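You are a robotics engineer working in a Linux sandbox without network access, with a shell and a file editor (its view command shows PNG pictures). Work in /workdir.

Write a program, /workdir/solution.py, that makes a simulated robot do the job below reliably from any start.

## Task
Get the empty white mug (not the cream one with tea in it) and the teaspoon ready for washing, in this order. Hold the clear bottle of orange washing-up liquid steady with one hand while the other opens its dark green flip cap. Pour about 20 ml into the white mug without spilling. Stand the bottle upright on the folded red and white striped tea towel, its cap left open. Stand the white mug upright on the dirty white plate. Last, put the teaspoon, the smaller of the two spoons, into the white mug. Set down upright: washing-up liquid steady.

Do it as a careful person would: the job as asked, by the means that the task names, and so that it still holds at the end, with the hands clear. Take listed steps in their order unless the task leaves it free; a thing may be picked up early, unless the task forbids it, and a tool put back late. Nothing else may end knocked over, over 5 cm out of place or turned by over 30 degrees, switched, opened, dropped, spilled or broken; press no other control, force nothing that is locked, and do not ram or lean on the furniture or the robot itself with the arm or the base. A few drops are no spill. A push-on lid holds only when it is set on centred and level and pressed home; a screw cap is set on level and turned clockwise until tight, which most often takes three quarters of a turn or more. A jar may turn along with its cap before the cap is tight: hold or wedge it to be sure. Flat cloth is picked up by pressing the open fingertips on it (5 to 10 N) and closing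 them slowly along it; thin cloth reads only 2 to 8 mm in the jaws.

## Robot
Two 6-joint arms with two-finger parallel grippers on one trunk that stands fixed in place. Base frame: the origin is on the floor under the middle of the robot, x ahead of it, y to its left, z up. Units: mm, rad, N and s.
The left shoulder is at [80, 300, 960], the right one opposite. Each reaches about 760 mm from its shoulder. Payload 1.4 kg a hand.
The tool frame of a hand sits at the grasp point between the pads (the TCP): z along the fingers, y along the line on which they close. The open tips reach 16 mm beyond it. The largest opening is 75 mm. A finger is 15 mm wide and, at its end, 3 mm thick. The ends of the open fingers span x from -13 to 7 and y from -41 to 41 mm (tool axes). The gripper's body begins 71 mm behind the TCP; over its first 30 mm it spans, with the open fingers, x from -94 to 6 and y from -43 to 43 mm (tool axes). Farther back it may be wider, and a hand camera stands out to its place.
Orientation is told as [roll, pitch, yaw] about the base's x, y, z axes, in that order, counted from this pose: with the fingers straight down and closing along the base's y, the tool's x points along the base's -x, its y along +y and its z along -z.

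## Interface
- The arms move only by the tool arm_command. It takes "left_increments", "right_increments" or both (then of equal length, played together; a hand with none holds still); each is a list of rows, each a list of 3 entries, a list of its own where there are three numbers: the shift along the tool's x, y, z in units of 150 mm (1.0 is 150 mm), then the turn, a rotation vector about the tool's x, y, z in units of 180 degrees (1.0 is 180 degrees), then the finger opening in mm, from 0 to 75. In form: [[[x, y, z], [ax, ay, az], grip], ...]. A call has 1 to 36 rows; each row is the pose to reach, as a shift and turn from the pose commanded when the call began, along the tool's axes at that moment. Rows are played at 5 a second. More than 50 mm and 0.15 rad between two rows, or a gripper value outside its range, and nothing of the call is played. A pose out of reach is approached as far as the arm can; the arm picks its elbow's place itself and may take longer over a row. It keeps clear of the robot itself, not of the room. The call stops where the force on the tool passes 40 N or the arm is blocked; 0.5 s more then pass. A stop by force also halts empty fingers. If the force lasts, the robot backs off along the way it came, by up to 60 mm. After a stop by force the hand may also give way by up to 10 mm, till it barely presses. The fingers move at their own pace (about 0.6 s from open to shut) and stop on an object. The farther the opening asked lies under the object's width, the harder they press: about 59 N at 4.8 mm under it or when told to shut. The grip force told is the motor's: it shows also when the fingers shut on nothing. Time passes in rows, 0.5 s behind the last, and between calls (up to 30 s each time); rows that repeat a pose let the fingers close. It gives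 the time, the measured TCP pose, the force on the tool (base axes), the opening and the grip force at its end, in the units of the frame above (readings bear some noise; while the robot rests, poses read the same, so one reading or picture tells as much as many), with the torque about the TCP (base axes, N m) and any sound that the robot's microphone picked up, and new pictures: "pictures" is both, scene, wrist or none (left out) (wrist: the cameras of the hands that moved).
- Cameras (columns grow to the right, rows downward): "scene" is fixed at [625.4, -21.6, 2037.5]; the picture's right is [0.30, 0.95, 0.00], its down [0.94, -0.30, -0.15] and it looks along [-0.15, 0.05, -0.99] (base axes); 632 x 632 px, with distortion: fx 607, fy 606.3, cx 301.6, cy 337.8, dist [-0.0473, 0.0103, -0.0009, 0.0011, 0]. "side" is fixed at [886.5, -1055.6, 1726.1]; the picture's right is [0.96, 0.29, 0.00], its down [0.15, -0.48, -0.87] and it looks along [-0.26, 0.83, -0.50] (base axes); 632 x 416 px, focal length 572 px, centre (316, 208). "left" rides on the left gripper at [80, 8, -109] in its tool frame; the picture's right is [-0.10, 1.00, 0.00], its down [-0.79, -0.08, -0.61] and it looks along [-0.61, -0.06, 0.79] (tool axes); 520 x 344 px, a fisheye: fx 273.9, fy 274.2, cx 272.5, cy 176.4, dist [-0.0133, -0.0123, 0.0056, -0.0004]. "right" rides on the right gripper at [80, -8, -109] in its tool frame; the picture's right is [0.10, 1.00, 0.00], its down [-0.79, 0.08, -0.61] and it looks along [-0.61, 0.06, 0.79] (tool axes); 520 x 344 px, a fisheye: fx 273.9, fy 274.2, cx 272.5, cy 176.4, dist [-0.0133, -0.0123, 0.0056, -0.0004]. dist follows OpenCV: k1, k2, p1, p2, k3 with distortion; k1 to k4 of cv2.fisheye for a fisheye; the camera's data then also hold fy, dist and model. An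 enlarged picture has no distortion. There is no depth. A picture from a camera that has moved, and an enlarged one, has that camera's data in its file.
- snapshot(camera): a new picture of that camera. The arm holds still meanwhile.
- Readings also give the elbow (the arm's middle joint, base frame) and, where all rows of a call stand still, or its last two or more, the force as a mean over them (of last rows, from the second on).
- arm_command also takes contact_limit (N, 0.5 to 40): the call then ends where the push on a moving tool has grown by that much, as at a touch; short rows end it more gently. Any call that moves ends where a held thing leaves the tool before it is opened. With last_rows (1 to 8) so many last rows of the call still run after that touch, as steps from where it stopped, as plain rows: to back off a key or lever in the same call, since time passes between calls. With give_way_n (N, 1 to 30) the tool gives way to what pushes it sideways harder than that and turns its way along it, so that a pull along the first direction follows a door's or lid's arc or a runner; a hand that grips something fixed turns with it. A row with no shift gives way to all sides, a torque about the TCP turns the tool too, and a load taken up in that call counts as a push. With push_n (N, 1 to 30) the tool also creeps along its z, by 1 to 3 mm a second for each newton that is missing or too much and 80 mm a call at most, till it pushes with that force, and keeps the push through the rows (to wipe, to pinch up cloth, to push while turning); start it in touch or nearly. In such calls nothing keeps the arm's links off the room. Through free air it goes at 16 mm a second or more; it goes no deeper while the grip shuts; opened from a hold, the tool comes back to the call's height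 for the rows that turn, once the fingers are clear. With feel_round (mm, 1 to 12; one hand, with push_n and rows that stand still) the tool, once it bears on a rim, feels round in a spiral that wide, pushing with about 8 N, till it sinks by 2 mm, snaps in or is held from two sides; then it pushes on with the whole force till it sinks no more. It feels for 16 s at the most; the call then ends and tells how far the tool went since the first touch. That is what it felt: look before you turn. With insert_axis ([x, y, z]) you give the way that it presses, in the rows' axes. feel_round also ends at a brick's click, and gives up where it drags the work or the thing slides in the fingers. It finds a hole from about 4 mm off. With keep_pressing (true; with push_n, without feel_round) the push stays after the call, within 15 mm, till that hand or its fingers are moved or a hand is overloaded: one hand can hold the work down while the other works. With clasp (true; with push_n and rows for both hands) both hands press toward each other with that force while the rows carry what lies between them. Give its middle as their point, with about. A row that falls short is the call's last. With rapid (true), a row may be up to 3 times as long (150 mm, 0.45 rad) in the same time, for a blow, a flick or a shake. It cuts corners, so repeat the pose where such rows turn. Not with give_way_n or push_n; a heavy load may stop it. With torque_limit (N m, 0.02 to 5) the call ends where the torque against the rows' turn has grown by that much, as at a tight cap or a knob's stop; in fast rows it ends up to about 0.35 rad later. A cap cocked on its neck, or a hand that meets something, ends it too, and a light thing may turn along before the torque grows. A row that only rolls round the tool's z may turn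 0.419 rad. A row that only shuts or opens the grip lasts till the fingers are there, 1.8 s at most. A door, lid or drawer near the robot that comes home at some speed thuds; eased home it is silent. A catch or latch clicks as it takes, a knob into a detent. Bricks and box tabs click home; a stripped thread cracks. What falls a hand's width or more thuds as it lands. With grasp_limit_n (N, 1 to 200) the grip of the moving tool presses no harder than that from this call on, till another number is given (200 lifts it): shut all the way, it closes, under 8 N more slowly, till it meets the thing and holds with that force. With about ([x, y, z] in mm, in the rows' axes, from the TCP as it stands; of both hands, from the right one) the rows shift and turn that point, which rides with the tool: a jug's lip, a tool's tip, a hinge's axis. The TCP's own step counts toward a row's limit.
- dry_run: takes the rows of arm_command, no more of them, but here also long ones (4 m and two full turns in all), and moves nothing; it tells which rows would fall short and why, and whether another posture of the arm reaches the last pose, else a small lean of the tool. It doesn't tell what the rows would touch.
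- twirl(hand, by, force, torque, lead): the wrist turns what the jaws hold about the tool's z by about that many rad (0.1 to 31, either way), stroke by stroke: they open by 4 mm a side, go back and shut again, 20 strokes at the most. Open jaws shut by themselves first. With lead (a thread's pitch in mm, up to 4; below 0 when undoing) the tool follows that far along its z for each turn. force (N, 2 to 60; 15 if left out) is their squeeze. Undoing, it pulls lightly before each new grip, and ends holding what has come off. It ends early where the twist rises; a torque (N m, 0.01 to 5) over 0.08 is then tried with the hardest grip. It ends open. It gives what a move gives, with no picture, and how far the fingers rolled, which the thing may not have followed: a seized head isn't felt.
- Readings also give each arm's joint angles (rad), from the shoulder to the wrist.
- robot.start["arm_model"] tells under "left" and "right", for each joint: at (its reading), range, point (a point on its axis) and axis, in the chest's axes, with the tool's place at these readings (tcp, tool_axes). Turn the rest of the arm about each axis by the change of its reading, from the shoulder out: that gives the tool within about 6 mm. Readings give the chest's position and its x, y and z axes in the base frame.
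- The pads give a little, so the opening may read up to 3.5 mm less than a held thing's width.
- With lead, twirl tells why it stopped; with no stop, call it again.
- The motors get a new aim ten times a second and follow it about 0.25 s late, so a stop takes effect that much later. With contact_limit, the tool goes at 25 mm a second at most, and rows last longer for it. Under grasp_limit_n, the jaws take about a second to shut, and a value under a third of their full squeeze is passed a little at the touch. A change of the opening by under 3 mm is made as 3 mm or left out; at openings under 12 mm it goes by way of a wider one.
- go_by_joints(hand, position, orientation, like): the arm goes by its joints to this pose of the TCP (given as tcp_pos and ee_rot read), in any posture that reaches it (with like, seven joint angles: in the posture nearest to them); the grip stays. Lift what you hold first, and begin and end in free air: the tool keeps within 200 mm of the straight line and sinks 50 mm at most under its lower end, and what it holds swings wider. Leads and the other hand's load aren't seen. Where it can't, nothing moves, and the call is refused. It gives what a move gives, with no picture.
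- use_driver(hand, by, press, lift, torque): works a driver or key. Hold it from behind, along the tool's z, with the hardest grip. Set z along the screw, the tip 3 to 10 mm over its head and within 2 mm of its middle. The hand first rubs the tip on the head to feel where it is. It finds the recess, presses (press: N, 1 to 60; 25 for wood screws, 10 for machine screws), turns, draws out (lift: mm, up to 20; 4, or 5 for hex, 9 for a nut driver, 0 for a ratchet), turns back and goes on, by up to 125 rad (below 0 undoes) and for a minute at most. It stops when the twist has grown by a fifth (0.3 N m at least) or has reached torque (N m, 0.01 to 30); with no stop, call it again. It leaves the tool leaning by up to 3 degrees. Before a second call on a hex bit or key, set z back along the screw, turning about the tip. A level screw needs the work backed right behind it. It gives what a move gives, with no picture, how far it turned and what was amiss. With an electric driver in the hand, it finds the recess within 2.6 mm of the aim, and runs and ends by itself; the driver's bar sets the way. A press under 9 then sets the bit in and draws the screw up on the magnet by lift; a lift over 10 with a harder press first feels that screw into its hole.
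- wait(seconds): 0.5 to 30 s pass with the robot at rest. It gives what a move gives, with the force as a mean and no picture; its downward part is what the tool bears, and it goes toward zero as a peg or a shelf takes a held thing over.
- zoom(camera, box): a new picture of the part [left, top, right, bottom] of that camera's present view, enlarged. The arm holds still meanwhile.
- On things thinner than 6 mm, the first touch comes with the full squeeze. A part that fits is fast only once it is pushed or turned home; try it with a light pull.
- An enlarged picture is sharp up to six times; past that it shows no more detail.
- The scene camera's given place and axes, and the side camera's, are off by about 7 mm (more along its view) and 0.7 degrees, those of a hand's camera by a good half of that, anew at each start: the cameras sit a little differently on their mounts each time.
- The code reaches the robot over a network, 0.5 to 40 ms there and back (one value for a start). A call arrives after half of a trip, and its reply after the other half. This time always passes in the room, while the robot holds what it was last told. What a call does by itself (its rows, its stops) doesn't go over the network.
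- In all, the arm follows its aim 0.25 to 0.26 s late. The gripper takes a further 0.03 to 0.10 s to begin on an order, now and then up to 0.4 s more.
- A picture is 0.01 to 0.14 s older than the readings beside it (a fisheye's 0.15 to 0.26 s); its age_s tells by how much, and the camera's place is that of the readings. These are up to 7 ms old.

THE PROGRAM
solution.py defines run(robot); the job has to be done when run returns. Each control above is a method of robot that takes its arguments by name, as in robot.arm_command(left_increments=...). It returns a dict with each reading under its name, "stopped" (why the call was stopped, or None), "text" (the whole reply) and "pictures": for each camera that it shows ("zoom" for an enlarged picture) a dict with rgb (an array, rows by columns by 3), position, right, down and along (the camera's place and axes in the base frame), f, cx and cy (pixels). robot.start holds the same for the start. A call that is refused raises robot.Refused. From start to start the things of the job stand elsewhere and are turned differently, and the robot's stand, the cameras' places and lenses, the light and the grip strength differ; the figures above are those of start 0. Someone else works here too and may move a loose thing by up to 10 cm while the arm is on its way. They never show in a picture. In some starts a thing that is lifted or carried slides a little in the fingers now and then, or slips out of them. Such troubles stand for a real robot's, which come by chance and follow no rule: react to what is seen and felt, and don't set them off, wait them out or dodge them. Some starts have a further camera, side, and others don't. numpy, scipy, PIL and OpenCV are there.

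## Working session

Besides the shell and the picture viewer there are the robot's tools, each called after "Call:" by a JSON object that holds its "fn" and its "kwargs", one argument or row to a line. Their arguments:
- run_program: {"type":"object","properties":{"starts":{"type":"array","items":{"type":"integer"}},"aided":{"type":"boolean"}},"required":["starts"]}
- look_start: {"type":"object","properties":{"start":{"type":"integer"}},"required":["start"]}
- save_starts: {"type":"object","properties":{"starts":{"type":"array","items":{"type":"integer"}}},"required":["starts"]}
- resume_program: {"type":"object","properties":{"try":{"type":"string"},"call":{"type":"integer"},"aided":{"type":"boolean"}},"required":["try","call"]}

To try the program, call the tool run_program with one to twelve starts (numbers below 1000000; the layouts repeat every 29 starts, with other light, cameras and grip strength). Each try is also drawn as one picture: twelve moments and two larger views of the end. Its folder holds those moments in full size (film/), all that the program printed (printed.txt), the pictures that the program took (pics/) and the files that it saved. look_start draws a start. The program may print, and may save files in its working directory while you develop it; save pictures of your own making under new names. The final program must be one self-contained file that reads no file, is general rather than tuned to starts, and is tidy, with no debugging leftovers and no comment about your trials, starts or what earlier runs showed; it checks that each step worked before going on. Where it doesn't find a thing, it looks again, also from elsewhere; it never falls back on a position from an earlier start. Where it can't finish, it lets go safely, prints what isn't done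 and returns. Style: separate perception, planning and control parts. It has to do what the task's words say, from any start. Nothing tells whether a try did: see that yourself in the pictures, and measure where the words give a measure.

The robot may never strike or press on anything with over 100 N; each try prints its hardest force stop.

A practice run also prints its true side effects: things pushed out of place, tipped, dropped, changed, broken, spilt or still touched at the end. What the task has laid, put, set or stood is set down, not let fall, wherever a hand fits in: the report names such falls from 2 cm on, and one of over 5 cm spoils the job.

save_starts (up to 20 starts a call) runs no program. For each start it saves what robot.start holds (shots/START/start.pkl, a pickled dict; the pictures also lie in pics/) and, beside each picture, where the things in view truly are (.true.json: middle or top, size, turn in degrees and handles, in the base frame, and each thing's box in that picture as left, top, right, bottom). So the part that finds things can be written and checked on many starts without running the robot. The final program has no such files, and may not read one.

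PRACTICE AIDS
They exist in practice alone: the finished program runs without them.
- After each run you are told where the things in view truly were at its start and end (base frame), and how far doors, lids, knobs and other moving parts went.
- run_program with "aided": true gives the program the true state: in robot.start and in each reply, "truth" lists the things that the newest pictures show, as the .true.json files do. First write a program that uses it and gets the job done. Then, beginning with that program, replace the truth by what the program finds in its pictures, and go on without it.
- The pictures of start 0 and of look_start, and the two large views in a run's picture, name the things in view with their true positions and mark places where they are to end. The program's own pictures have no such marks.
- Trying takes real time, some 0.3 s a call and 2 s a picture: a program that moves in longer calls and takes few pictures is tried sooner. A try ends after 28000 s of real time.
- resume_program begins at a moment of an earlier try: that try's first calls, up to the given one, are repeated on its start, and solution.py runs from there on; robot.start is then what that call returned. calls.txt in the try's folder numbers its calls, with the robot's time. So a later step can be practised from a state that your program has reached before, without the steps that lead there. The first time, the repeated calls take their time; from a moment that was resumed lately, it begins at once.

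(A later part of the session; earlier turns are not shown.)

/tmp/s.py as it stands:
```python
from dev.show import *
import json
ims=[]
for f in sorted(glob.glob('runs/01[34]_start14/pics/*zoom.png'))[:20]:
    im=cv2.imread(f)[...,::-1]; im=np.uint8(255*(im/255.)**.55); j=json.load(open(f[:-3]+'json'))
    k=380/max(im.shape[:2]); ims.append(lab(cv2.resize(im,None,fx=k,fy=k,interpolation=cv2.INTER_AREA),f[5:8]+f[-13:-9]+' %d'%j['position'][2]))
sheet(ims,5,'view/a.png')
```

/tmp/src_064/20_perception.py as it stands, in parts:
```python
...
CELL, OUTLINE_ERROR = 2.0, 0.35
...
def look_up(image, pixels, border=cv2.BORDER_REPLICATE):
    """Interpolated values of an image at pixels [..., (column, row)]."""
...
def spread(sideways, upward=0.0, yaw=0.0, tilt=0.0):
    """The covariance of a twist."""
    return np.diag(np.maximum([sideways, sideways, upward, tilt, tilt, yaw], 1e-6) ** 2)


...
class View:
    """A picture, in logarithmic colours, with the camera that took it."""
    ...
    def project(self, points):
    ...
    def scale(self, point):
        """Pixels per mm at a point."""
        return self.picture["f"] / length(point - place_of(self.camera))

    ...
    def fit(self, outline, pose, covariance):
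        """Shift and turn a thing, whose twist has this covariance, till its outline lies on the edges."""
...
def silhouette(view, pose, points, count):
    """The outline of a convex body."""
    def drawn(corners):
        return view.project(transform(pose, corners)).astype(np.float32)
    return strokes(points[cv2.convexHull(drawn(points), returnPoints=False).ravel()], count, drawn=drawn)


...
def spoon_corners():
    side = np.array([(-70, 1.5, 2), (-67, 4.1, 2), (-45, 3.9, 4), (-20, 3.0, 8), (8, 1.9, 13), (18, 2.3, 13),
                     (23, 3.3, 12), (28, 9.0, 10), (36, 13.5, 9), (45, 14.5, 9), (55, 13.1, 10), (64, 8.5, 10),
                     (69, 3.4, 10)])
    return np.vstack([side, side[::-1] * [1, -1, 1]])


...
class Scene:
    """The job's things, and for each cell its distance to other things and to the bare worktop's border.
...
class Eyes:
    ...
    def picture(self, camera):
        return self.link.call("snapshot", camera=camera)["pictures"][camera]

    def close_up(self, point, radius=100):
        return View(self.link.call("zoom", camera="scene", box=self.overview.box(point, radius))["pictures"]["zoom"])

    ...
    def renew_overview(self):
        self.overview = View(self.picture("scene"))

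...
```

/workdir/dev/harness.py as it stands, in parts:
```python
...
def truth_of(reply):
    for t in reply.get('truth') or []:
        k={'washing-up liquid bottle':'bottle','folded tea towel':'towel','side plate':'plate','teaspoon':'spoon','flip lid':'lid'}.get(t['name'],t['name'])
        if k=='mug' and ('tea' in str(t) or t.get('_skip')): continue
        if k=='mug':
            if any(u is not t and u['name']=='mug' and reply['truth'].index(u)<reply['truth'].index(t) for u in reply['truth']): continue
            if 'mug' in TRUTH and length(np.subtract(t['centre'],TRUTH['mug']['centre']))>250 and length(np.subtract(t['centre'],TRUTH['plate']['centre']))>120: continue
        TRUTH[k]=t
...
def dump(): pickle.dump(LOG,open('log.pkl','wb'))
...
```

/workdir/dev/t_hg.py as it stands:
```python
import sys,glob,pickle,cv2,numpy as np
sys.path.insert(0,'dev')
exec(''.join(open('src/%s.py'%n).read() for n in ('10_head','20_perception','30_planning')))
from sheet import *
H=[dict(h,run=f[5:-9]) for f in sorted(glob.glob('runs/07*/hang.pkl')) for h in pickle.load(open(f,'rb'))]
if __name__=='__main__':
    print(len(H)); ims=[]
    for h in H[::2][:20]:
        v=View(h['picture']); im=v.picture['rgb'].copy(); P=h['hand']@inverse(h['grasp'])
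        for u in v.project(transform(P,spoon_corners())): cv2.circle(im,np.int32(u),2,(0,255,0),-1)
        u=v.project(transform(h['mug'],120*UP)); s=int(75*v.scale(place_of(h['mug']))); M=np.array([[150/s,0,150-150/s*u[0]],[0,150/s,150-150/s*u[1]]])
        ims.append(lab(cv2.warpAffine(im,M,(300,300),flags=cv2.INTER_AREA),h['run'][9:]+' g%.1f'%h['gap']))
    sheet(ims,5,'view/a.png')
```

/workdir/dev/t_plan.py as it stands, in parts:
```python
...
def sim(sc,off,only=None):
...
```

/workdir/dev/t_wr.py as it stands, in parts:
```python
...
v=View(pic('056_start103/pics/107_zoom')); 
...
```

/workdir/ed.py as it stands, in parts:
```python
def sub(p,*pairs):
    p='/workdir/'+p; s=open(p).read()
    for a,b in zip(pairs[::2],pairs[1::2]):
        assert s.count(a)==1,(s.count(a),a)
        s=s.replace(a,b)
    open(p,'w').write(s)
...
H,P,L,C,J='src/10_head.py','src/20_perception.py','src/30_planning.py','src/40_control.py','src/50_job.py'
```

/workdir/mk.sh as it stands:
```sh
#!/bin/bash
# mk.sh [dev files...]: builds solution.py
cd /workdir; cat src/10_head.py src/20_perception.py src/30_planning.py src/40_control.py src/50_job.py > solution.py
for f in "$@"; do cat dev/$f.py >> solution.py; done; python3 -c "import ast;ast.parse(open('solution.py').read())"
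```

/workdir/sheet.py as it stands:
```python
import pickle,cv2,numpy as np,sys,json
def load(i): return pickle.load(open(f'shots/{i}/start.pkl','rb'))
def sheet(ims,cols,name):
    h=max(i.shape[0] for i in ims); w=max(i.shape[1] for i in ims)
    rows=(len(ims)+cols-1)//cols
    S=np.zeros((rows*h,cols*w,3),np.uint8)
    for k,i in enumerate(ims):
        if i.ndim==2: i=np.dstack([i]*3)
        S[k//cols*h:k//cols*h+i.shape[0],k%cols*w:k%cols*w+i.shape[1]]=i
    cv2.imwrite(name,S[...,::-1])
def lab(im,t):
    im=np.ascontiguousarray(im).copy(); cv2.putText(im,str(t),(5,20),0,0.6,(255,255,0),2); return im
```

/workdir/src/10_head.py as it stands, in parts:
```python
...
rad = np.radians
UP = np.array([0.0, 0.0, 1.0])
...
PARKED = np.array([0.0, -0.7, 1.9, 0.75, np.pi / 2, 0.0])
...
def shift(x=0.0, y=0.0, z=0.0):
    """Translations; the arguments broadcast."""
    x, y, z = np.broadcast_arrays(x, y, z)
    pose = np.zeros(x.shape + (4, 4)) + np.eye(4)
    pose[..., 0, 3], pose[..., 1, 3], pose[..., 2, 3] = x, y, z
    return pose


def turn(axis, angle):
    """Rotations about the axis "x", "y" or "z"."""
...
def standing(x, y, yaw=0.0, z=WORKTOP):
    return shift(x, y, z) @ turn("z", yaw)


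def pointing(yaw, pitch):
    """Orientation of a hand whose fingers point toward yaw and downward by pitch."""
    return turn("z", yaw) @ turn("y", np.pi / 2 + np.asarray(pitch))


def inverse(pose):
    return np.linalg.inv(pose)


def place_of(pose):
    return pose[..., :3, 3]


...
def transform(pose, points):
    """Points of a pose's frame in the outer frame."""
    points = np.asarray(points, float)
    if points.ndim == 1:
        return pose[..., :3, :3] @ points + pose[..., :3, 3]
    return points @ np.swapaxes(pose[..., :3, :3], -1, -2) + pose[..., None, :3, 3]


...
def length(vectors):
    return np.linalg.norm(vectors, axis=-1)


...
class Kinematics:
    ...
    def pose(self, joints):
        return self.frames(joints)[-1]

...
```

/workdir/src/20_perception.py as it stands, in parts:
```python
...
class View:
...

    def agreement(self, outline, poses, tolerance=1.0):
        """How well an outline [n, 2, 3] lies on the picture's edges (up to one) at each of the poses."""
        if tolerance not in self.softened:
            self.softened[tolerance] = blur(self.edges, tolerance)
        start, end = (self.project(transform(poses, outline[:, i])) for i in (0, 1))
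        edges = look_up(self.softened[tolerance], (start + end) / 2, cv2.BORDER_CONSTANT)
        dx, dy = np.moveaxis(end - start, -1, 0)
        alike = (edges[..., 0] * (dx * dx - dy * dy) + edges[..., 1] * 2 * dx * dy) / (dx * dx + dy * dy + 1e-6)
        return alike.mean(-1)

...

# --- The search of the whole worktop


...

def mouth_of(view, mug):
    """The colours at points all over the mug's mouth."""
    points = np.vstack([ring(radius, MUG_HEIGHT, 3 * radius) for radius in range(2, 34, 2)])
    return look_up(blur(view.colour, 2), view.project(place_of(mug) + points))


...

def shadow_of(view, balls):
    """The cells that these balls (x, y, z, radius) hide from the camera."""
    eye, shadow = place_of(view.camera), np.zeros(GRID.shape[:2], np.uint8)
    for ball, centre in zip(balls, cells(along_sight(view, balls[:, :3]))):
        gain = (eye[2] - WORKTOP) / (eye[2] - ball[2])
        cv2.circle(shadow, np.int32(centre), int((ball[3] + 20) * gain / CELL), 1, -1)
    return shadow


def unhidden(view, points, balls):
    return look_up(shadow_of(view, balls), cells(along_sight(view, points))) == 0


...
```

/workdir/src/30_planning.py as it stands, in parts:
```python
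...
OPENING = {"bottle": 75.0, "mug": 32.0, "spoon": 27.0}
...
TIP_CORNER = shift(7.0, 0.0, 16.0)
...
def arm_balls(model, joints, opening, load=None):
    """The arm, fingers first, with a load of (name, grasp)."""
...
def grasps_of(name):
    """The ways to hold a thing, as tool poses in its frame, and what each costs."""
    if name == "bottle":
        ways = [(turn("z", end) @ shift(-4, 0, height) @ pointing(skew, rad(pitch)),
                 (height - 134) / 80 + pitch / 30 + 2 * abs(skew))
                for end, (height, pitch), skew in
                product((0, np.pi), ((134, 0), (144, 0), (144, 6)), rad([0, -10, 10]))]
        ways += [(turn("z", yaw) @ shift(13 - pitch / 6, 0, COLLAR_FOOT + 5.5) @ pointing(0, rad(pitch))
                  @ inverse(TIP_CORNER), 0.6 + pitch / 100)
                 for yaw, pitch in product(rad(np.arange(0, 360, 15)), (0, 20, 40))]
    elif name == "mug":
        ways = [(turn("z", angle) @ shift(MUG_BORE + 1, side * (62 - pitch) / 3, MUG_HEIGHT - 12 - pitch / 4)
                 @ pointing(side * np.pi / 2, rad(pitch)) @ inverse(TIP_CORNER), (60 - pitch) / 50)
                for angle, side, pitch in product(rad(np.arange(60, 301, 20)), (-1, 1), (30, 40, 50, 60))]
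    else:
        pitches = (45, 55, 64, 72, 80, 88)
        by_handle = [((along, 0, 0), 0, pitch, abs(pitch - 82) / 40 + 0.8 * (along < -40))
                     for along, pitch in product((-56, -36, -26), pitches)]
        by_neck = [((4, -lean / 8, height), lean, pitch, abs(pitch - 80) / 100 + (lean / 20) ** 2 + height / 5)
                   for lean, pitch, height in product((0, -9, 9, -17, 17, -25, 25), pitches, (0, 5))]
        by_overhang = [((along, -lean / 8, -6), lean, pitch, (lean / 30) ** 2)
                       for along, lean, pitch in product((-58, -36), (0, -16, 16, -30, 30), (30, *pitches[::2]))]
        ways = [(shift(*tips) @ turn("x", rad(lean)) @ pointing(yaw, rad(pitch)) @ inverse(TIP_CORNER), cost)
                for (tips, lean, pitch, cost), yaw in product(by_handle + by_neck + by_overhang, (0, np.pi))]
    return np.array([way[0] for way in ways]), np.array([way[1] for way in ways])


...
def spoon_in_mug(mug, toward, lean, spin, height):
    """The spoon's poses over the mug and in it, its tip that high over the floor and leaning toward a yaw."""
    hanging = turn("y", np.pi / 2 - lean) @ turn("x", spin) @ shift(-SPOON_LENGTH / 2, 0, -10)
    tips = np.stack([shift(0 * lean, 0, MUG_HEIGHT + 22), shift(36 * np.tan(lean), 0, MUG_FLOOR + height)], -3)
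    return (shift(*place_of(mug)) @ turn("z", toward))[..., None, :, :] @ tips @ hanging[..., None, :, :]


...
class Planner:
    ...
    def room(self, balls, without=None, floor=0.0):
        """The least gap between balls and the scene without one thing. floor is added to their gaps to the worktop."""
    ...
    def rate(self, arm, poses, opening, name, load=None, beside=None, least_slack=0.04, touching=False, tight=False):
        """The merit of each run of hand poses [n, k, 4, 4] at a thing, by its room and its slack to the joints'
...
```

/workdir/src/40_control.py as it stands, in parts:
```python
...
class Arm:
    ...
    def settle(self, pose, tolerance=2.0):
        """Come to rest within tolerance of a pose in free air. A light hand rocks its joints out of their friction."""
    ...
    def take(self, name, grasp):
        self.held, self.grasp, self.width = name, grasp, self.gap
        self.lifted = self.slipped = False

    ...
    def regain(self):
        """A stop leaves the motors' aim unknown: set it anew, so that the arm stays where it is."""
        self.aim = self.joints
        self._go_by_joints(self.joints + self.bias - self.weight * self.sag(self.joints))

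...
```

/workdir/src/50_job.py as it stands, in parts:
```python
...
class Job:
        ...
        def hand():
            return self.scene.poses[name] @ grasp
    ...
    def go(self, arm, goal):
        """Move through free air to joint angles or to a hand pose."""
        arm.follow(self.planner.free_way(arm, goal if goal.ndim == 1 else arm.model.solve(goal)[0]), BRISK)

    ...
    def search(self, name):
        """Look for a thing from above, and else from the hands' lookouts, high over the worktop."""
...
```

View /workdir/view/a.png

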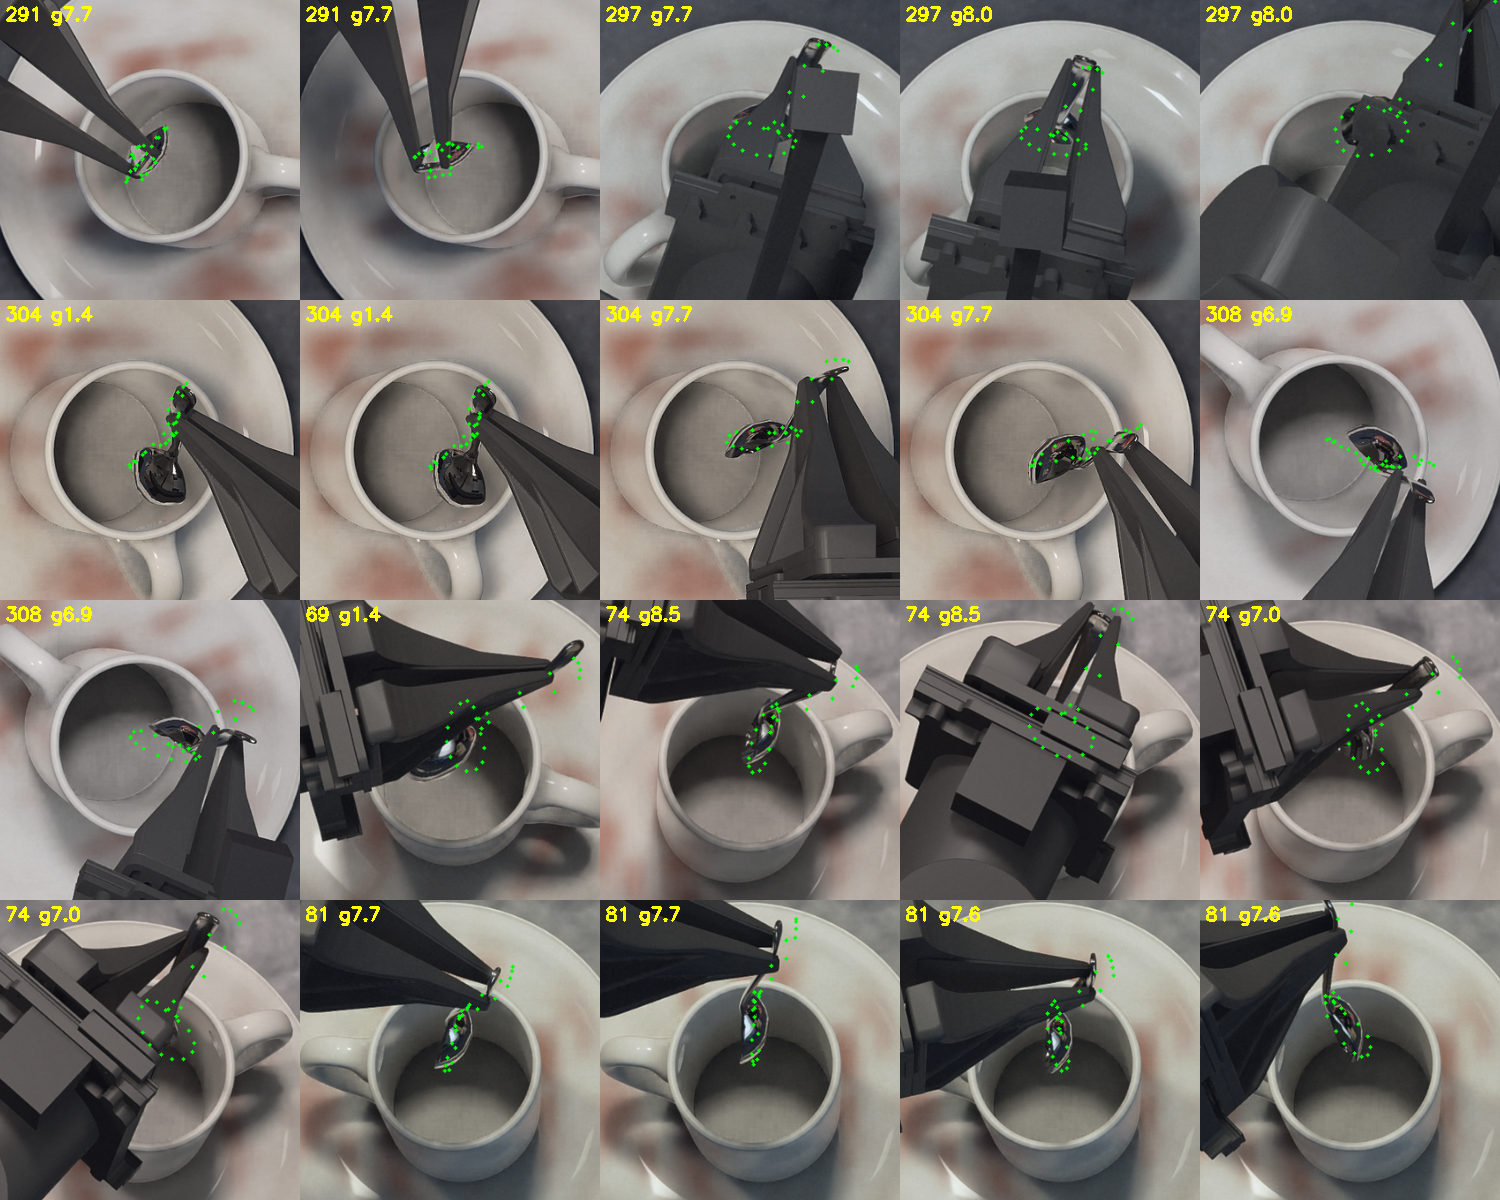

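```bash
cd /workdir && cat dev/t_plan.py; ls scenes | head -40 | tr '\n' ' '; ls runs/*/scene.pkl | wc -l; cat ed.py
cat > dev/hp.py <<'E'

# ---- practice: resumed with the spoon pivoted in the fingers
def run(robot):
    R0=dict(robot.start); R0.update(robot.wait(seconds=0.5)); pics={}
    for c in ('scene','left','right'): r=robot.snapshot(camera=c); pics[c]=r['pictures'][c]; truth_of(r)
    robot.start.update(R0); robot.start['pictures']=pics
    j=Job(robot); arm=j.arms[1]; arm.opening=0.0; arm.regain(); H=[]; R=np.random.default_rng(1); P=j.planner
    grasp=shift(-56)@pointing(np.pi,rad(88))@inverse(TIP_CORNER); arm.take('spoon',grasp); arm.lifted=True
    start=arm.joints; j.arms[0].opening=32.0
    j.go(arm,PARKED); j.eyes.renew_overview()
    for n in ('plate','towel','bottle','mug'): j.search(n)
    mug=j.scene.poses['mug']; before=j.eyes.close_up(transform(mug,70*UP),130); off=place_of(j.scene.poses['plate'])[:2]-TRUTH['plate']['centre'][:2]
    for a in j.arms: a.model.offset=np.r_[off,0]
    j.scene.poses['spoon']=standing(500,-400)
    for k in range(10):
        leanings=[(0,0)]+list(product(rad(np.arange(0,360,45)),rad([10,20])))
        ways=np.array([(*l,s,1.0) for l,s in product(leanings,rad(np.arange(0,360,15)))])
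        o,i=np.moveaxis(spoon_in_mug(mug,*ways.T)@arm.grasp,1,0)
        m=P.rate(arm,np.stack([o,i],1),OPENING['spoon'],'spoon')-3*ways[:,1]**2; way=ways[np.argmax(m+R.uniform(0,2,len(m)))]
        over,inside=spoon_in_mug(mug,*way); j.go(arm,over@arm.grasp); arm.settle(over@arm.grasp)
        TRUTH.pop('spoon',None); v=j.eyes.close_up(transform(mug,70*UP),130); t=TRUTH.get('spoon')
        H.append(dict(picture=v.picture,before=before.picture,hand=arm.pose,grasp=arm.grasp,gap=arm.gap,truth=t,mug=mug,off=off,balls=arm_balls(arm.model,arm.joints,arm.gap),way=way,S=14))
        pickle.dump(H,open('hang.pkl','wb'))
        d=np.subtract(t['centre'],t['handles'][0]); print(np.degrees(way[:3]),'%d'%np.degrees(np.arccos(np.clip(d@(arm.pose@inverse(arm.grasp))[:3,0]/length(d),-1,1))),arm.gap)
E
./mk.sh harness hp
```

```text
import sys,time,os,pickle,glob
for f in ('10_head','20_perception','30_planning','40_control','50_job'): exec(open(f'src/{f}.py').read())
from types import SimpleNamespace as NS
np.set_printoptions(precision=2,suppress=True,linewidth=200)
def scene_of(i):
    P,c,b,off=pickle.load(open(f'scenes/sc{i}.pkl','rb'))
    return Scene(dict(P),clutter=c,bare=b),off
def desc(p): return '(%d,%d,%d)'%(*place_of(p)[:2],np.degrees(yaw_of(p)))
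def hd(p): return 'y%d p%d r%d'%(np.degrees(np.arctan2(p[1,2],p[0,2])),np.degrees(np.arcsin(-p[2,2])),np.degrees(np.arctan2(p[2,1],-p[2,0])))
class FakeArm(Arm):
    joints=PARKED; gap=75.
    def __init__(self,side,off):
        Arm.__init__(self,NS(readings={'chest position':[0,0,960]}),side); self.model.offset=off; self.width=None
    def follow(self,path,pace=STEADY,weight=None,**k): self.joints=path[-1]
    def beat(self,poses): self.joints=self.model.solve(poses[-1])[0]
    def fingers(self,o,*a,**k): self.opening=o; self.gap=o if o>0 else self.width
    def bear_down(self,*a): pass
    def touch_down(self,pose,*a,**k): self.glide(pose)
class FakeEyes:
    def __init__(self,sc): self.scene=sc; self.calibration=NS(loosen=lambda *a:0,reset=lambda *a:0)
    def sight(self,arm,part,*a,**k): arm.width=dict(bottle=45,cap=28,mug=6,spoon=8,plate=0)[part]
    def look_at_lid(self): self.scene.lid_angle=2.5
    def __getattr__(self,n): return lambda *a,**k:True
class Sim(Job):
    def __init__(self,sc,off):
        self.link=NS(call=lambda *a,**k:0)
        self.arms=[FakeArm(s,off) for s in ('left','right')]; self.eyes=FakeEyes(sc); self.scene=sc; self.planner=Planner(sc,self.arms); self.pours=0; self.log=[]; self.mouth_before_spoon=None
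    def grip(self,arm,name,grasp):
        Job.grip(self,arm,name,grasp); self.log.append(f'{arm.side[0].upper()}:{name[0]} {hd(arm.pose)}'+(' x%d s%d'%(transform(grasp@TIP_CORNER,[0,0,0])[0],np.degrees(np.arcsin(grasp[2,1]))) if name=='spoon' else ' NECK'*bool(by_collar(grasp))))
    def put_spoon_in(self): Job.put_spoon_in(self); self.scene.spoon_in_mug=True
    def set_down(self,arm,spot,*a):
        Job.set_down(self,arm,spot,*a); n=arm.held; s={'bottle':'towel','mug':'plate'}.get(n)
        self.log.append('ON-%d|'%self.scene.distance(n,s) if s and self.scene.distance(n,s)<60 else 'at'+desc(spot))
    def hold(self,name,task,then=None):
        arm,plan=Job.hold(self,name,task,then); m=task(arm,arm.grasp).merit
        if name=='spoon': self.log.append('IN lean%d h%d %s'%(np.degrees(plan[1]),plan[3],hd(spoon_in_mug(self.scene.poses['mug'],*plan)[1]@arm.grasp)))
        self.log.append('[%.1f]'%m); return arm,plan
def sim(sc,off,only=None):
    j=Sim(sc,off)
    try:
        if only in('spoon',):
            sc.poses['mug']=standing(*place_of(sc.poses['plate'])[:2],yaw_of(sc.poses['mug']),WORKTOP+6); sc.poses['bottle']=standing(*place_of(sc.poses['towel'])[:2],0,WORKTOP+16); j.put_spoon_in()
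        else:
            j.calibrate()
            for _ in range(8):
                if j.undone(): j.undone()[0][1]()
    except Trouble as t: j.log.append('FAIL '+str(t))
    return ' '.join(j.log)
def jiggle(sc,seed):
    r=np.random.default_rng(seed); P=Planner(sc,[])
    for n in ('bottle','mug','spoon','plate','towel'):
        if r.uniform()<.5: continue
        for k in range(200):
            a=r.uniform(0,7); p=standing(*(place_of(sc.poses[n])[:2]+r.uniform(50,100)*np.array([np.cos(a),np.sin(a)])),yaw_of(sc.poses[n])+r.uniform(-.4,.4))
            B=BALLS[n] if n in BALLS else np.c_[ring(80,0,12),[20]*12] if n=='plate' else np.c_[strokes(towel_corners()*.8,16)[:,0],[16]*16]; f=placed(p,B*[1,1,0,1])
            if (look_up(sc.bare,cells(f))-f[:,3]).min()>5 and P.room(f,n,floor=500)>3: sc.poses[n]=p; sc.moved=getattr(sc,'moved','')+n[0]+desc(p); break
if __name__=='__main__':
  only=os.environ.get('ONLY')
  for i in map(int,sys.argv[1:]):
    sc,off=scene_of(i%100)
    if i>=100: jiggle(sc,i)
    t0=time.time(); d=desc(sc.poses['spoon'])+desc(sc.poses['plate']) if only else getattr(sc,'moved',''); r=sim(sc,off,only); print(i,d,r,'%.0fs'%(time.time()-t0),flush=True)
sc0.pkl sc1.pkl sc10.pkl sc11.pkl sc12.pkl sc13.pkl sc14.pkl sc15.pkl sc16.pkl sc17.pkl sc18.pkl sc19.pkl sc2.pkl sc3.pkl sc4.pkl sc5.pkl sc6.pkl sc7.pkl sc8.pkl sc9.pkl 96
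def sub(p,*pairs):
    p='/workdir/'+p; s=open(p).read()
    for a,b in zip(pairs[::2],pairs[1::2]):
        assert s.count(a)==1,(s.count(a),a)
        s=s.replace(a,b)
    open(p,'w').write(s)
def between(p,a,b,new):
    p='/workdir/'+p; s=open(p).read(); assert s.count(a)==1,(s.count(a),a); i=s.index(a); j=s.index(b,i+1) if b else len(s)
    open(p,'w').write(s[:i]+new+s[j:])
H,P,L,C,J='src/10_head.py','src/20_perception.py','src/30_planning.py','src/40_control.py','src/50_job.py'
```

Call:
{"fn": "resume_program", "kwargs": {
  "try": "066_start291",
  "call": 277,
  "aided": true
}}

```text
start 291: the program ran to its end; ended at 400 s after 32 calls; force stops 0; side effects: teaspoon used is still touched; picture: runs/071_start291/film.png
truly, at the start (base frame, mm): washing-up liquid bottle middle [552.0, 100.0, 1007.0], turned 33.0 degrees; flip lid middle [553.0, 99.0, 1118.0], turned to -0.0 degrees (shut 0.0, open 150.0); mug middle [584.0, 368.0, 947.0], turned 82.0 degrees; folded tea towel middle [723.0, -13.0, 908.0], turned -165.0 degrees; side plate middle [500.0, -108.0, 910.0], turned 88.0 degrees; teaspoon middle [582.0, -306.0, 907.0], turned -173.0 degrees; cutlery drawer middle [609.0, 150.0, 754.0], slid to 0.0 (shut 0.0, open 400.0); food cupboard door middle [424.0, -351.0, 503.0], turned to 0.0 degrees (shut 0.0, open 100.0); tumbler middle [600.0, -570.0, 946.0], turned -90.0 degrees; utensil drawer middle [608.0, 150.0, 600.0], slid to 0.0 (shut 0.0, open 400.0)
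truly, at the end (base frame, mm): washing-up liquid bottle middle [718.0, -11.0, 1023.0], turned -9.0 degrees; flip lid middle [723.0, 17.0, 1135.0], turned to 150.0 degrees (shut 0.0, open 150.0); mug middle [499.0, -92.0, 954.0], turned 69.0 degrees; folded tea towel middle [724.0, -13.0, 908.0], turned -164.0 degrees; side plate middle [500.0, -108.0, 910.0], turned 88.0 degrees; teaspoon middle [518.0, -83.0, 1124.0], turned 17.0 degrees; mug middle [780.0, -210.0, 947.0], turned -70.0 degrees; mug middle [740.0, -370.0, 947.0], turned -125.0 degrees
truly, parts that move: flip lid turns from 0 (shut) to 150 (open) degrees: -0 at the start, -0 to 150 on the way, 150 at the end; cutlery drawer slides from 0 (shut) to 400 (open) mm: 0 at the start, 0 to 0 on the way, 0 at the end; food cupboard door turns from 0 (shut) to 100 (open) degrees: 0 at the start, 0 to 0 on the way, 0 at the end; utensil drawer slides from 0 (shut) to 400 (open) mm: 0 at the start, 0 to 0 on the way, 0 at the end; kettle switch turns from 0 (shut) to 14 (open) degrees: 0 at the start, 0 to 0 on the way, 0 at the end
[225.  10.  45.] 37 8.7
[  0.   0. 120.] 39 8.7
[315.  10.  75.] 37 8.7
[315.  10.  75.] 38 8.7
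[180.  10. 345.] 29 8.5
[  0.   0. 150.] 27 8.7
[270.  10.  30.] 26 8.7
[180.  10. 330.] 27 8.7
[225.  10.  30.] 27 8.7
[225.  10.  15.] 27 8.7
```

```bash
cd /workdir && export PYTHONPATH=$PYTHONPATH:.:dev && cat > /tmp/pl.py <<'E'
import sys,glob,pickle,os
AL=sys.argv[1]; sys.argv=sys.argv[:1]; __name__='x'
src=open('dev/t_plan.py').read().replace("exec(open(f'src/{f}.py').read())","exec(open(f'/tmp/src_064/{f}.py').read().replace('(-56, -36, -26)',AL))")
exec(src)
seen={}
for f in sorted(glob.glob('runs/*/scene.pkl')): seen[int(f.split('start')[1].split('/')[0])%29]=f
for k,f in sorted(seen.items()):
    P,c,b,off=pickle.load(open(f,'rb')); sc=Scene(dict(P),clutter=c,bare=b)
    print(k,sim(sc,off,'spoon'),flush=True)
E
(python3 /tmp/pl.py "(-56,-36,-26)" > /tmp/pl_a.txt 2>&1 &) ; python3 /tmp/pl.py "(-36,-26)" > /tmp/pl_b.txt 2>&1; sleep 5; paste -d'\n' /tmp/pl_a.txt /tmp/pl_b.txt | uniq | cut -c1-170
```

```text
0 R:s y12 p80 r0 x-36 s0 IN lean10 h12 y44 p0 r0 [1.9]
1 R:s y6 p63 r0 x4 s0 at(472,-272,125) R:s y-54 p79 r0 x-36 s0 IN lean10 h12 y0 p0 r0 [1.9]
2 R:s y-23 p64 r0 x4 s0 at(424,-338,90) R:s y-89 p88 r0 x-36 s0 IN lean10 h12 y0 p7 r0 [2.4]
3 R:s y-11 p54 r0 x-56 s0 IN lean20 h12 y76 p32 r156 [1.6]
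3 R:s y-11 p63 r0 x4 s0 at(478,-230,-54) R:s y125 p88 r0 x-36 s0 IN lean10 h12 y0 p7 r0 [2.4]
4 R:s y-35 p79 r0 x-36 s0 IN lean10 h12 y0 p0 r0 [1.9]
5 R:s y14 p55 r0 x-36 s0 IN lean10 h12 y-39 p41 r-170 [1.7]
6 R:s y20 p71 r0 x-36 s0 IN lean20 h12 y44 p2 r0 [1.3]
7 R:s y-2 p54 r0 x-36 s0 IN lean10 h12 y-23 p31 r-168 [1.4]
8 R:s y22 p54 r0 x-36 s0 IN lean10 h12 y-23 p39 r-168 [1.7]
9 R:s y-29 p71 r0 x-36 s0 IN lean20 h12 y0 p2 r0 [1.3]
10 R:s y-18 p72 r0 x-36 s0 IN lean20 h12 y44 p2 r0 [1.3]
11 R:s y8 p54 r-15 x4 s-9 at(490,-410,-110) R:s y69 p79 r0 x-36 s0 IN lean10 h12 y0 p0 r0 [1.9]
12 R:s y-14 p54 r0 x4 s0 at(514,-386,135) R:s y-44 p71 r0 x-36 s0 IN lean20 h12 y44 p2 r0 [1.3]
13 R:s y-51 p76 r42 x4 s9 at(454,-404,68) R:s y-111 p88 r0 x-36 s0 IN lean10 h12 y44 p7 r0 [2.4]
14 R:s y-7 p80 r0 x-36 s0 IN lean10 h12 y44 p0 r0 [1.9]
15 R:s y-5 p69 r27 x4 s9 at(442,-302,87) R:s y-92 p88 r0 x-36 s0 IN lean10 h12 y0 p7 r0 [2.4]
16 R:s y55 p54 r-15 x4 s-9 at(460,-320,84) R:s y-95 p87 r0 x-36 s0 IN lean10 h12 y44 p7 r0 [2.4]
17 R:s y-67 p54 r15 x4 s9 at(460,-452,74) R:s y-105 p88 r0 x-36 s0 IN lean10 h12 y0 p7 r0 [2.4]
18 R:s y-53 p55 r0 x-36 s0 IN lean0 h12 y0 p35 r180 [1.8]
19 R:s y-65 p62 r19 x4 s9 at(442,-338,-91) R:s y88 p87 r0 x-36 s0 IN lean10 h12 y0 p7 r0 [2.4]
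23 R:s y-90 p80 r0 x-36 s0 IN lean10 h12 y0 p0 r0 [1.9]
26 R:s y-30 p72 r0 x-36 s0 IN lean20 h12 y44 p2 r0 [1.3]
28 R:s y-6 p55 r0 x-36 s0 IN lean10 h12 y83 p34 r167 [1.5]
```

```bash
cd /workdir && export PYTHONPATH=$PYTHONPATH:.:dev && cat > /tmp/e1.py <<'E'
from ed import *
sub(L,'''        by_handle = [((along, 0, 0), 0, pitch, abs(pitch - 82) / 40 + 0.8 * (along < -40))
                     for along, pitch in product((-56, -36, -26), pitches)]
''','''        by_handle = [((along, 0, 0), 0, pitch, abs(pitch - 82) / 40) for along, pitch in product((-36, -26), pitches)]
''')
sub(P,'''    def agreement(self, outline, poses, tolerance=1.0):''','''    def since(self, earlier):
        """What has changed since an earlier picture of the same part of the room."""
        view = View(self.picture, self.camera)
        view.colour = self.colour - earlier.colour
        return view

    def agreement(self, outline, poses, tolerance=1.0):''',
'''# --- The search of the whole worktop
''','''def spoon_bowl():
    rim, middle = spoon_corners()[7:-7], np.array([47, 0, 0])
    return np.vstack([rim, middle + (rim - middle) * [0.6, 0.6, 0.2]])


# --- The search of the whole worktop
''',
'''def mouth_of(view, mug):''','''def measure_hanging_spoon(view, guesses, balls):
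    """The guess, shifted a little, at which the spoon's bowl is seen best beside the balls that hide it."""
    sightings = []
    for guess in guesses:
        outline = silhouette(view, guess, spoon_bowl(), 40)
        seen = view.fit(outline, guess, spread(4))
        shown = unhidden(view, transform(seen.pose, outline[:, 0]), balls, 4)
        sightings.append(replace(seen, score=seen.score * (shown.mean() > 0.7)))
    return max(sightings, key=lambda sighting: sighting.score)


def mouth_of(view, mug):''',
'def shadow_of(view, balls):','def shadow_of(view, balls, margin=20):',
'int((ball[3] + 20) * gain / CELL)','int((ball[3] + margin) * gain / CELL)',
'''def unhidden(view, points, balls):
    return look_up(shadow_of(view, balls), ''','''def unhidden(view, points, balls, margin=20):
    return look_up(shadow_of(view, balls, margin), ''')
E
python3 /tmp/e1.py && cat > dev/t_hh.py <<'E'
import sys; A=sys.argv[1:]; __name__='x'
exec(open('dev/t_hg.py').read())
import time
def swung(hand,grasp,angles):
    side=np.sign(inverse(grasp)[0,0])
    return hand@TIP_CORNER@turn('y',-side*angles)@inverse(TIP_CORNER)@inverse(grasp)
ims=[]; t0=time.time()
for n,h in enumerate(H):
    v=View(h['picture']); c=v.since(View(h['before'])); P0=h['hand']@inverse(h['grasp']); t=h['truth']
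    an=rad(np.arange(-12,73,6)); G=swung(h['hand'],h['grasp'],an)
    if h['gap']<4: G=np.concatenate([G@shift(z=6)@turn('x',r)@shift(z=-6) for r in (np.pi/2,-np.pi/2)])
    s=measure_hanging_spoon(c,G,h['balls']); tip=transform(s.pose,[60,0,10]); exp=transform(P0,[60,0,10])
    if t and 'handles' in t:
        d=np.subtract(t['centre'],t['handles'][0]); d=d/length(d); true=t['centre']+60*d+np.r_[h['off'],0]
    else: true=exp*np.nan
    print(n,h['run'],'gap %.1f score %.2f'%(h['gap'],s.score),'seen-exp %d true-exp %.0f seen-true %.0f'%(length((tip-exp)[:2]),length((true-exp)[:2]),length((tip-true)[:2])),'swing %d'%np.degrees(np.arccos(np.clip(s.pose[:3,0]@P0[:3,0],-1,1))))
    im=v.picture['rgb'].copy()
    for u in v.project(transform(P0,spoon_bowl())): cv2.circle(im,np.int32(u),2,(0,255,0),-1)
    for u in v.project(transform(s.pose,silhouette(v,s.pose,spoon_bowl(),40)[:,0])): cv2.circle(im,np.int32(u),2,(255,0,0),-1)
    u=v.project(transform(h['mug'],120*UP)); k=int(100*v.scale(place_of(h['mug']))); M=np.array([[150/k,0,150-150/k*u[0]],[0,150/k,150-150/k*u[1]]])
    ims.append(lab(cv2.warpAffine(im,M,(300,300),flags=cv2.INTER_AREA),'%d %.2f'%(n,s.score)))
print(time.time()-t0)
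sheet([ims[int(i)] for i in A] if A else ims[-10:],5,'view/a.png')
E
python3 dev/t_hh.py
```

```text
0 070_start291 gap 7.7 score 0.02 seen-exp 37 true-exp 4 seen-true 38 swing 23
1 070_start291 gap 7.7 score 0.02 seen-exp 55 true-exp 3 seen-true 53 swing 29
2 070_start291 gap 7.7 score 0.13 seen-exp 28 true-exp 5 seen-true 31 swing 17
3 070_start291 gap 7.7 score 0.22 seen-exp 8 true-exp 3 seen-true 10 swing 6
4 070_start297 gap 7.7 score 0.25 seen-exp 53 true-exp 6 seen-true 47 swing 30
5 070_start297 gap 8.0 score 0.15 seen-exp 51 true-exp 5 seen-true 47 swing 23
6 070_start297 gap 8.0 score 0.16 seen-exp 50 true-exp 6 seen-true 44 swing 24
7 070_start297 gap 8.0 score 0.23 seen-exp 27 true-exp 3 seen-true 26 swing 11
8 070_start297 gap 8.0 score 0.20 seen-exp 29 true-exp 5 seen-true 25 swing 11
9 070_start297 gap 7.0 score 0.14 seen-exp 66 true-exp 7 seen-true 60 swing 36
10 070_start304 gap 1.4 score 0.51 seen-exp 15 true-exp 18 seen-true 7 swing 12
11 070_start304 gap 1.4 score 0.55 seen-exp 12 true-exp 15 seen-true 6 swing 0
12 070_start304 gap 1.4 score 0.49 seen-exp 15 true-exp 18 seen-true 7 swing 11
13 070_start304 gap 1.4 score 0.51 seen-exp 10 true-exp 14 seen-true 7 swing 0
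14 070_start304 gap 7.7 score 0.32 seen-exp 1 true-exp 2 seen-true 2 swing 5
15 070_start304 gap 7.7 score 0.16 seen-exp 12 true-exp 3 seen-true 13 swing 12
16 070_start304 gap 7.7 score 0.51 seen-exp 4 true-exp 7 seen-true 7 swing 5
17 070_start304 gap 7.7 score 0.49 seen-exp 5 true-exp 5 seen-true 5 swing 5
18 070_start308 gap 6.9 score 0.20 seen-exp 25 true-exp 11 seen-true 15 swing 23
19 070_start308 gap 6.9 score 0.02 seen-exp 103 true-exp 15 seen-true 88 swing 71
20 070_start308 gap 6.9 score 0.22 seen-exp 24 true-exp 10 seen-true 15 swing 23
21 070_start308 gap 6.9 score 0.36 seen-exp 9 true-exp 11 seen-true 2 swing 11
22 070_start69 gap 1.4 score 0.14 seen-exp 71 true-exp 21 seen-true 92 swing 42
23 070_start74 gap 8.5 score 0.18 seen-exp 24 true-exp 5 seen-true 27 swing 12
24 070_start74 gap 8.5 score 0.39 seen-exp 4 true-exp 3 seen-true 6 swing 0
25 070_start74 gap 8.5 score 0.57 seen-exp 4 true-exp 3 seen-true 1 swing 0
26 070_start74 gap 8.5 score 0.00 seen-exp 103 true-exp 6 seen-true 102 swing 54
27 070_start74 gap 7.0 score 0.10 seen-exp 31 true-exp 3 seen-true 35 swing 17
28 070_start74 gap 7.0 score 0.04 seen-exp 29 true-exp 9 seen-true 37 swing 18
29 070_start74 gap 7.0 score 0.15 seen-exp 55 true-exp 9 seen-true 57 swing 30
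30 070_start74 gap 7.0 score 0.12 seen-exp 54 true-exp 9 seen-true 57 swing 30
31 070_start81 gap 7.7 score 0.24 seen-exp 4 true-exp 5 seen-true 10 swing 0
32 070_start81 gap 7.7 score 0.51 seen-exp 4 true-exp 3 seen-true 2 swing 0
33 070_start81 gap 7.7 score 0.28 seen-exp 11 true-exp 5 seen-true 15 swing 11
34 070_start81 gap 7.7 score 0.59 seen-exp 4 true-exp 1 seen-true 5 swing 0
35 070_start81 gap 7.6 score 0.30 seen-exp 12 true-exp 3 seen-true 13 swing 11
36 070_start81 gap 7.6 score 0.22 seen-exp 13 true-exp 1 seen-true 13 swing 18
37 070_start81 gap 7.6 score 0.17 seen-exp 13 true-exp 4 seen-true 17 swing 18
38 070_start81 gap 7.6 score 0.37 seen-exp 6 true-exp 2 seen-true 7 swing 12
39 071_start291 gap 8.7 score 0.71 seen-exp 64 true-exp 66 seen-true 6 swing 35
40 071_start291 gap 8.7 score 0.63 seen-exp 63 true-exp 70 seen-true 7 swing 29
41 071_start291 gap 8.7 score 0.68 seen-exp 65 true-exp 70 seen-true 5 swing 41
42 071_start291 gap 8.7 score 0.63 seen-exp 66 true-exp 71 seen-true 5 swing 41
43 071_start291 gap 8.5 score 0.61 seen-exp 44 true-exp 51 seen-true 8 swing 30
44 071_start291 gap 8.7 score 0.60 seen-exp 40 true-exp 46 seen-true 6 swing 30
45 071_start291 gap 8.7 score 0.62 seen-exp 49 true-exp 56 seen-true 6 swing 29
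46 071_start291 gap 8.7 score 0.64 seen-exp 44 true-exp 50 seen-true 6 swing 29
47 071_start291 gap 8.7 score 0.66 seen-exp 43 true-exp 49 seen-true 6 swing 30
48 071_start291 gap 8.7 score 0.63 seen-exp 45 true-exp 52 seen-true 7 swing 29
28.667484998703003
```

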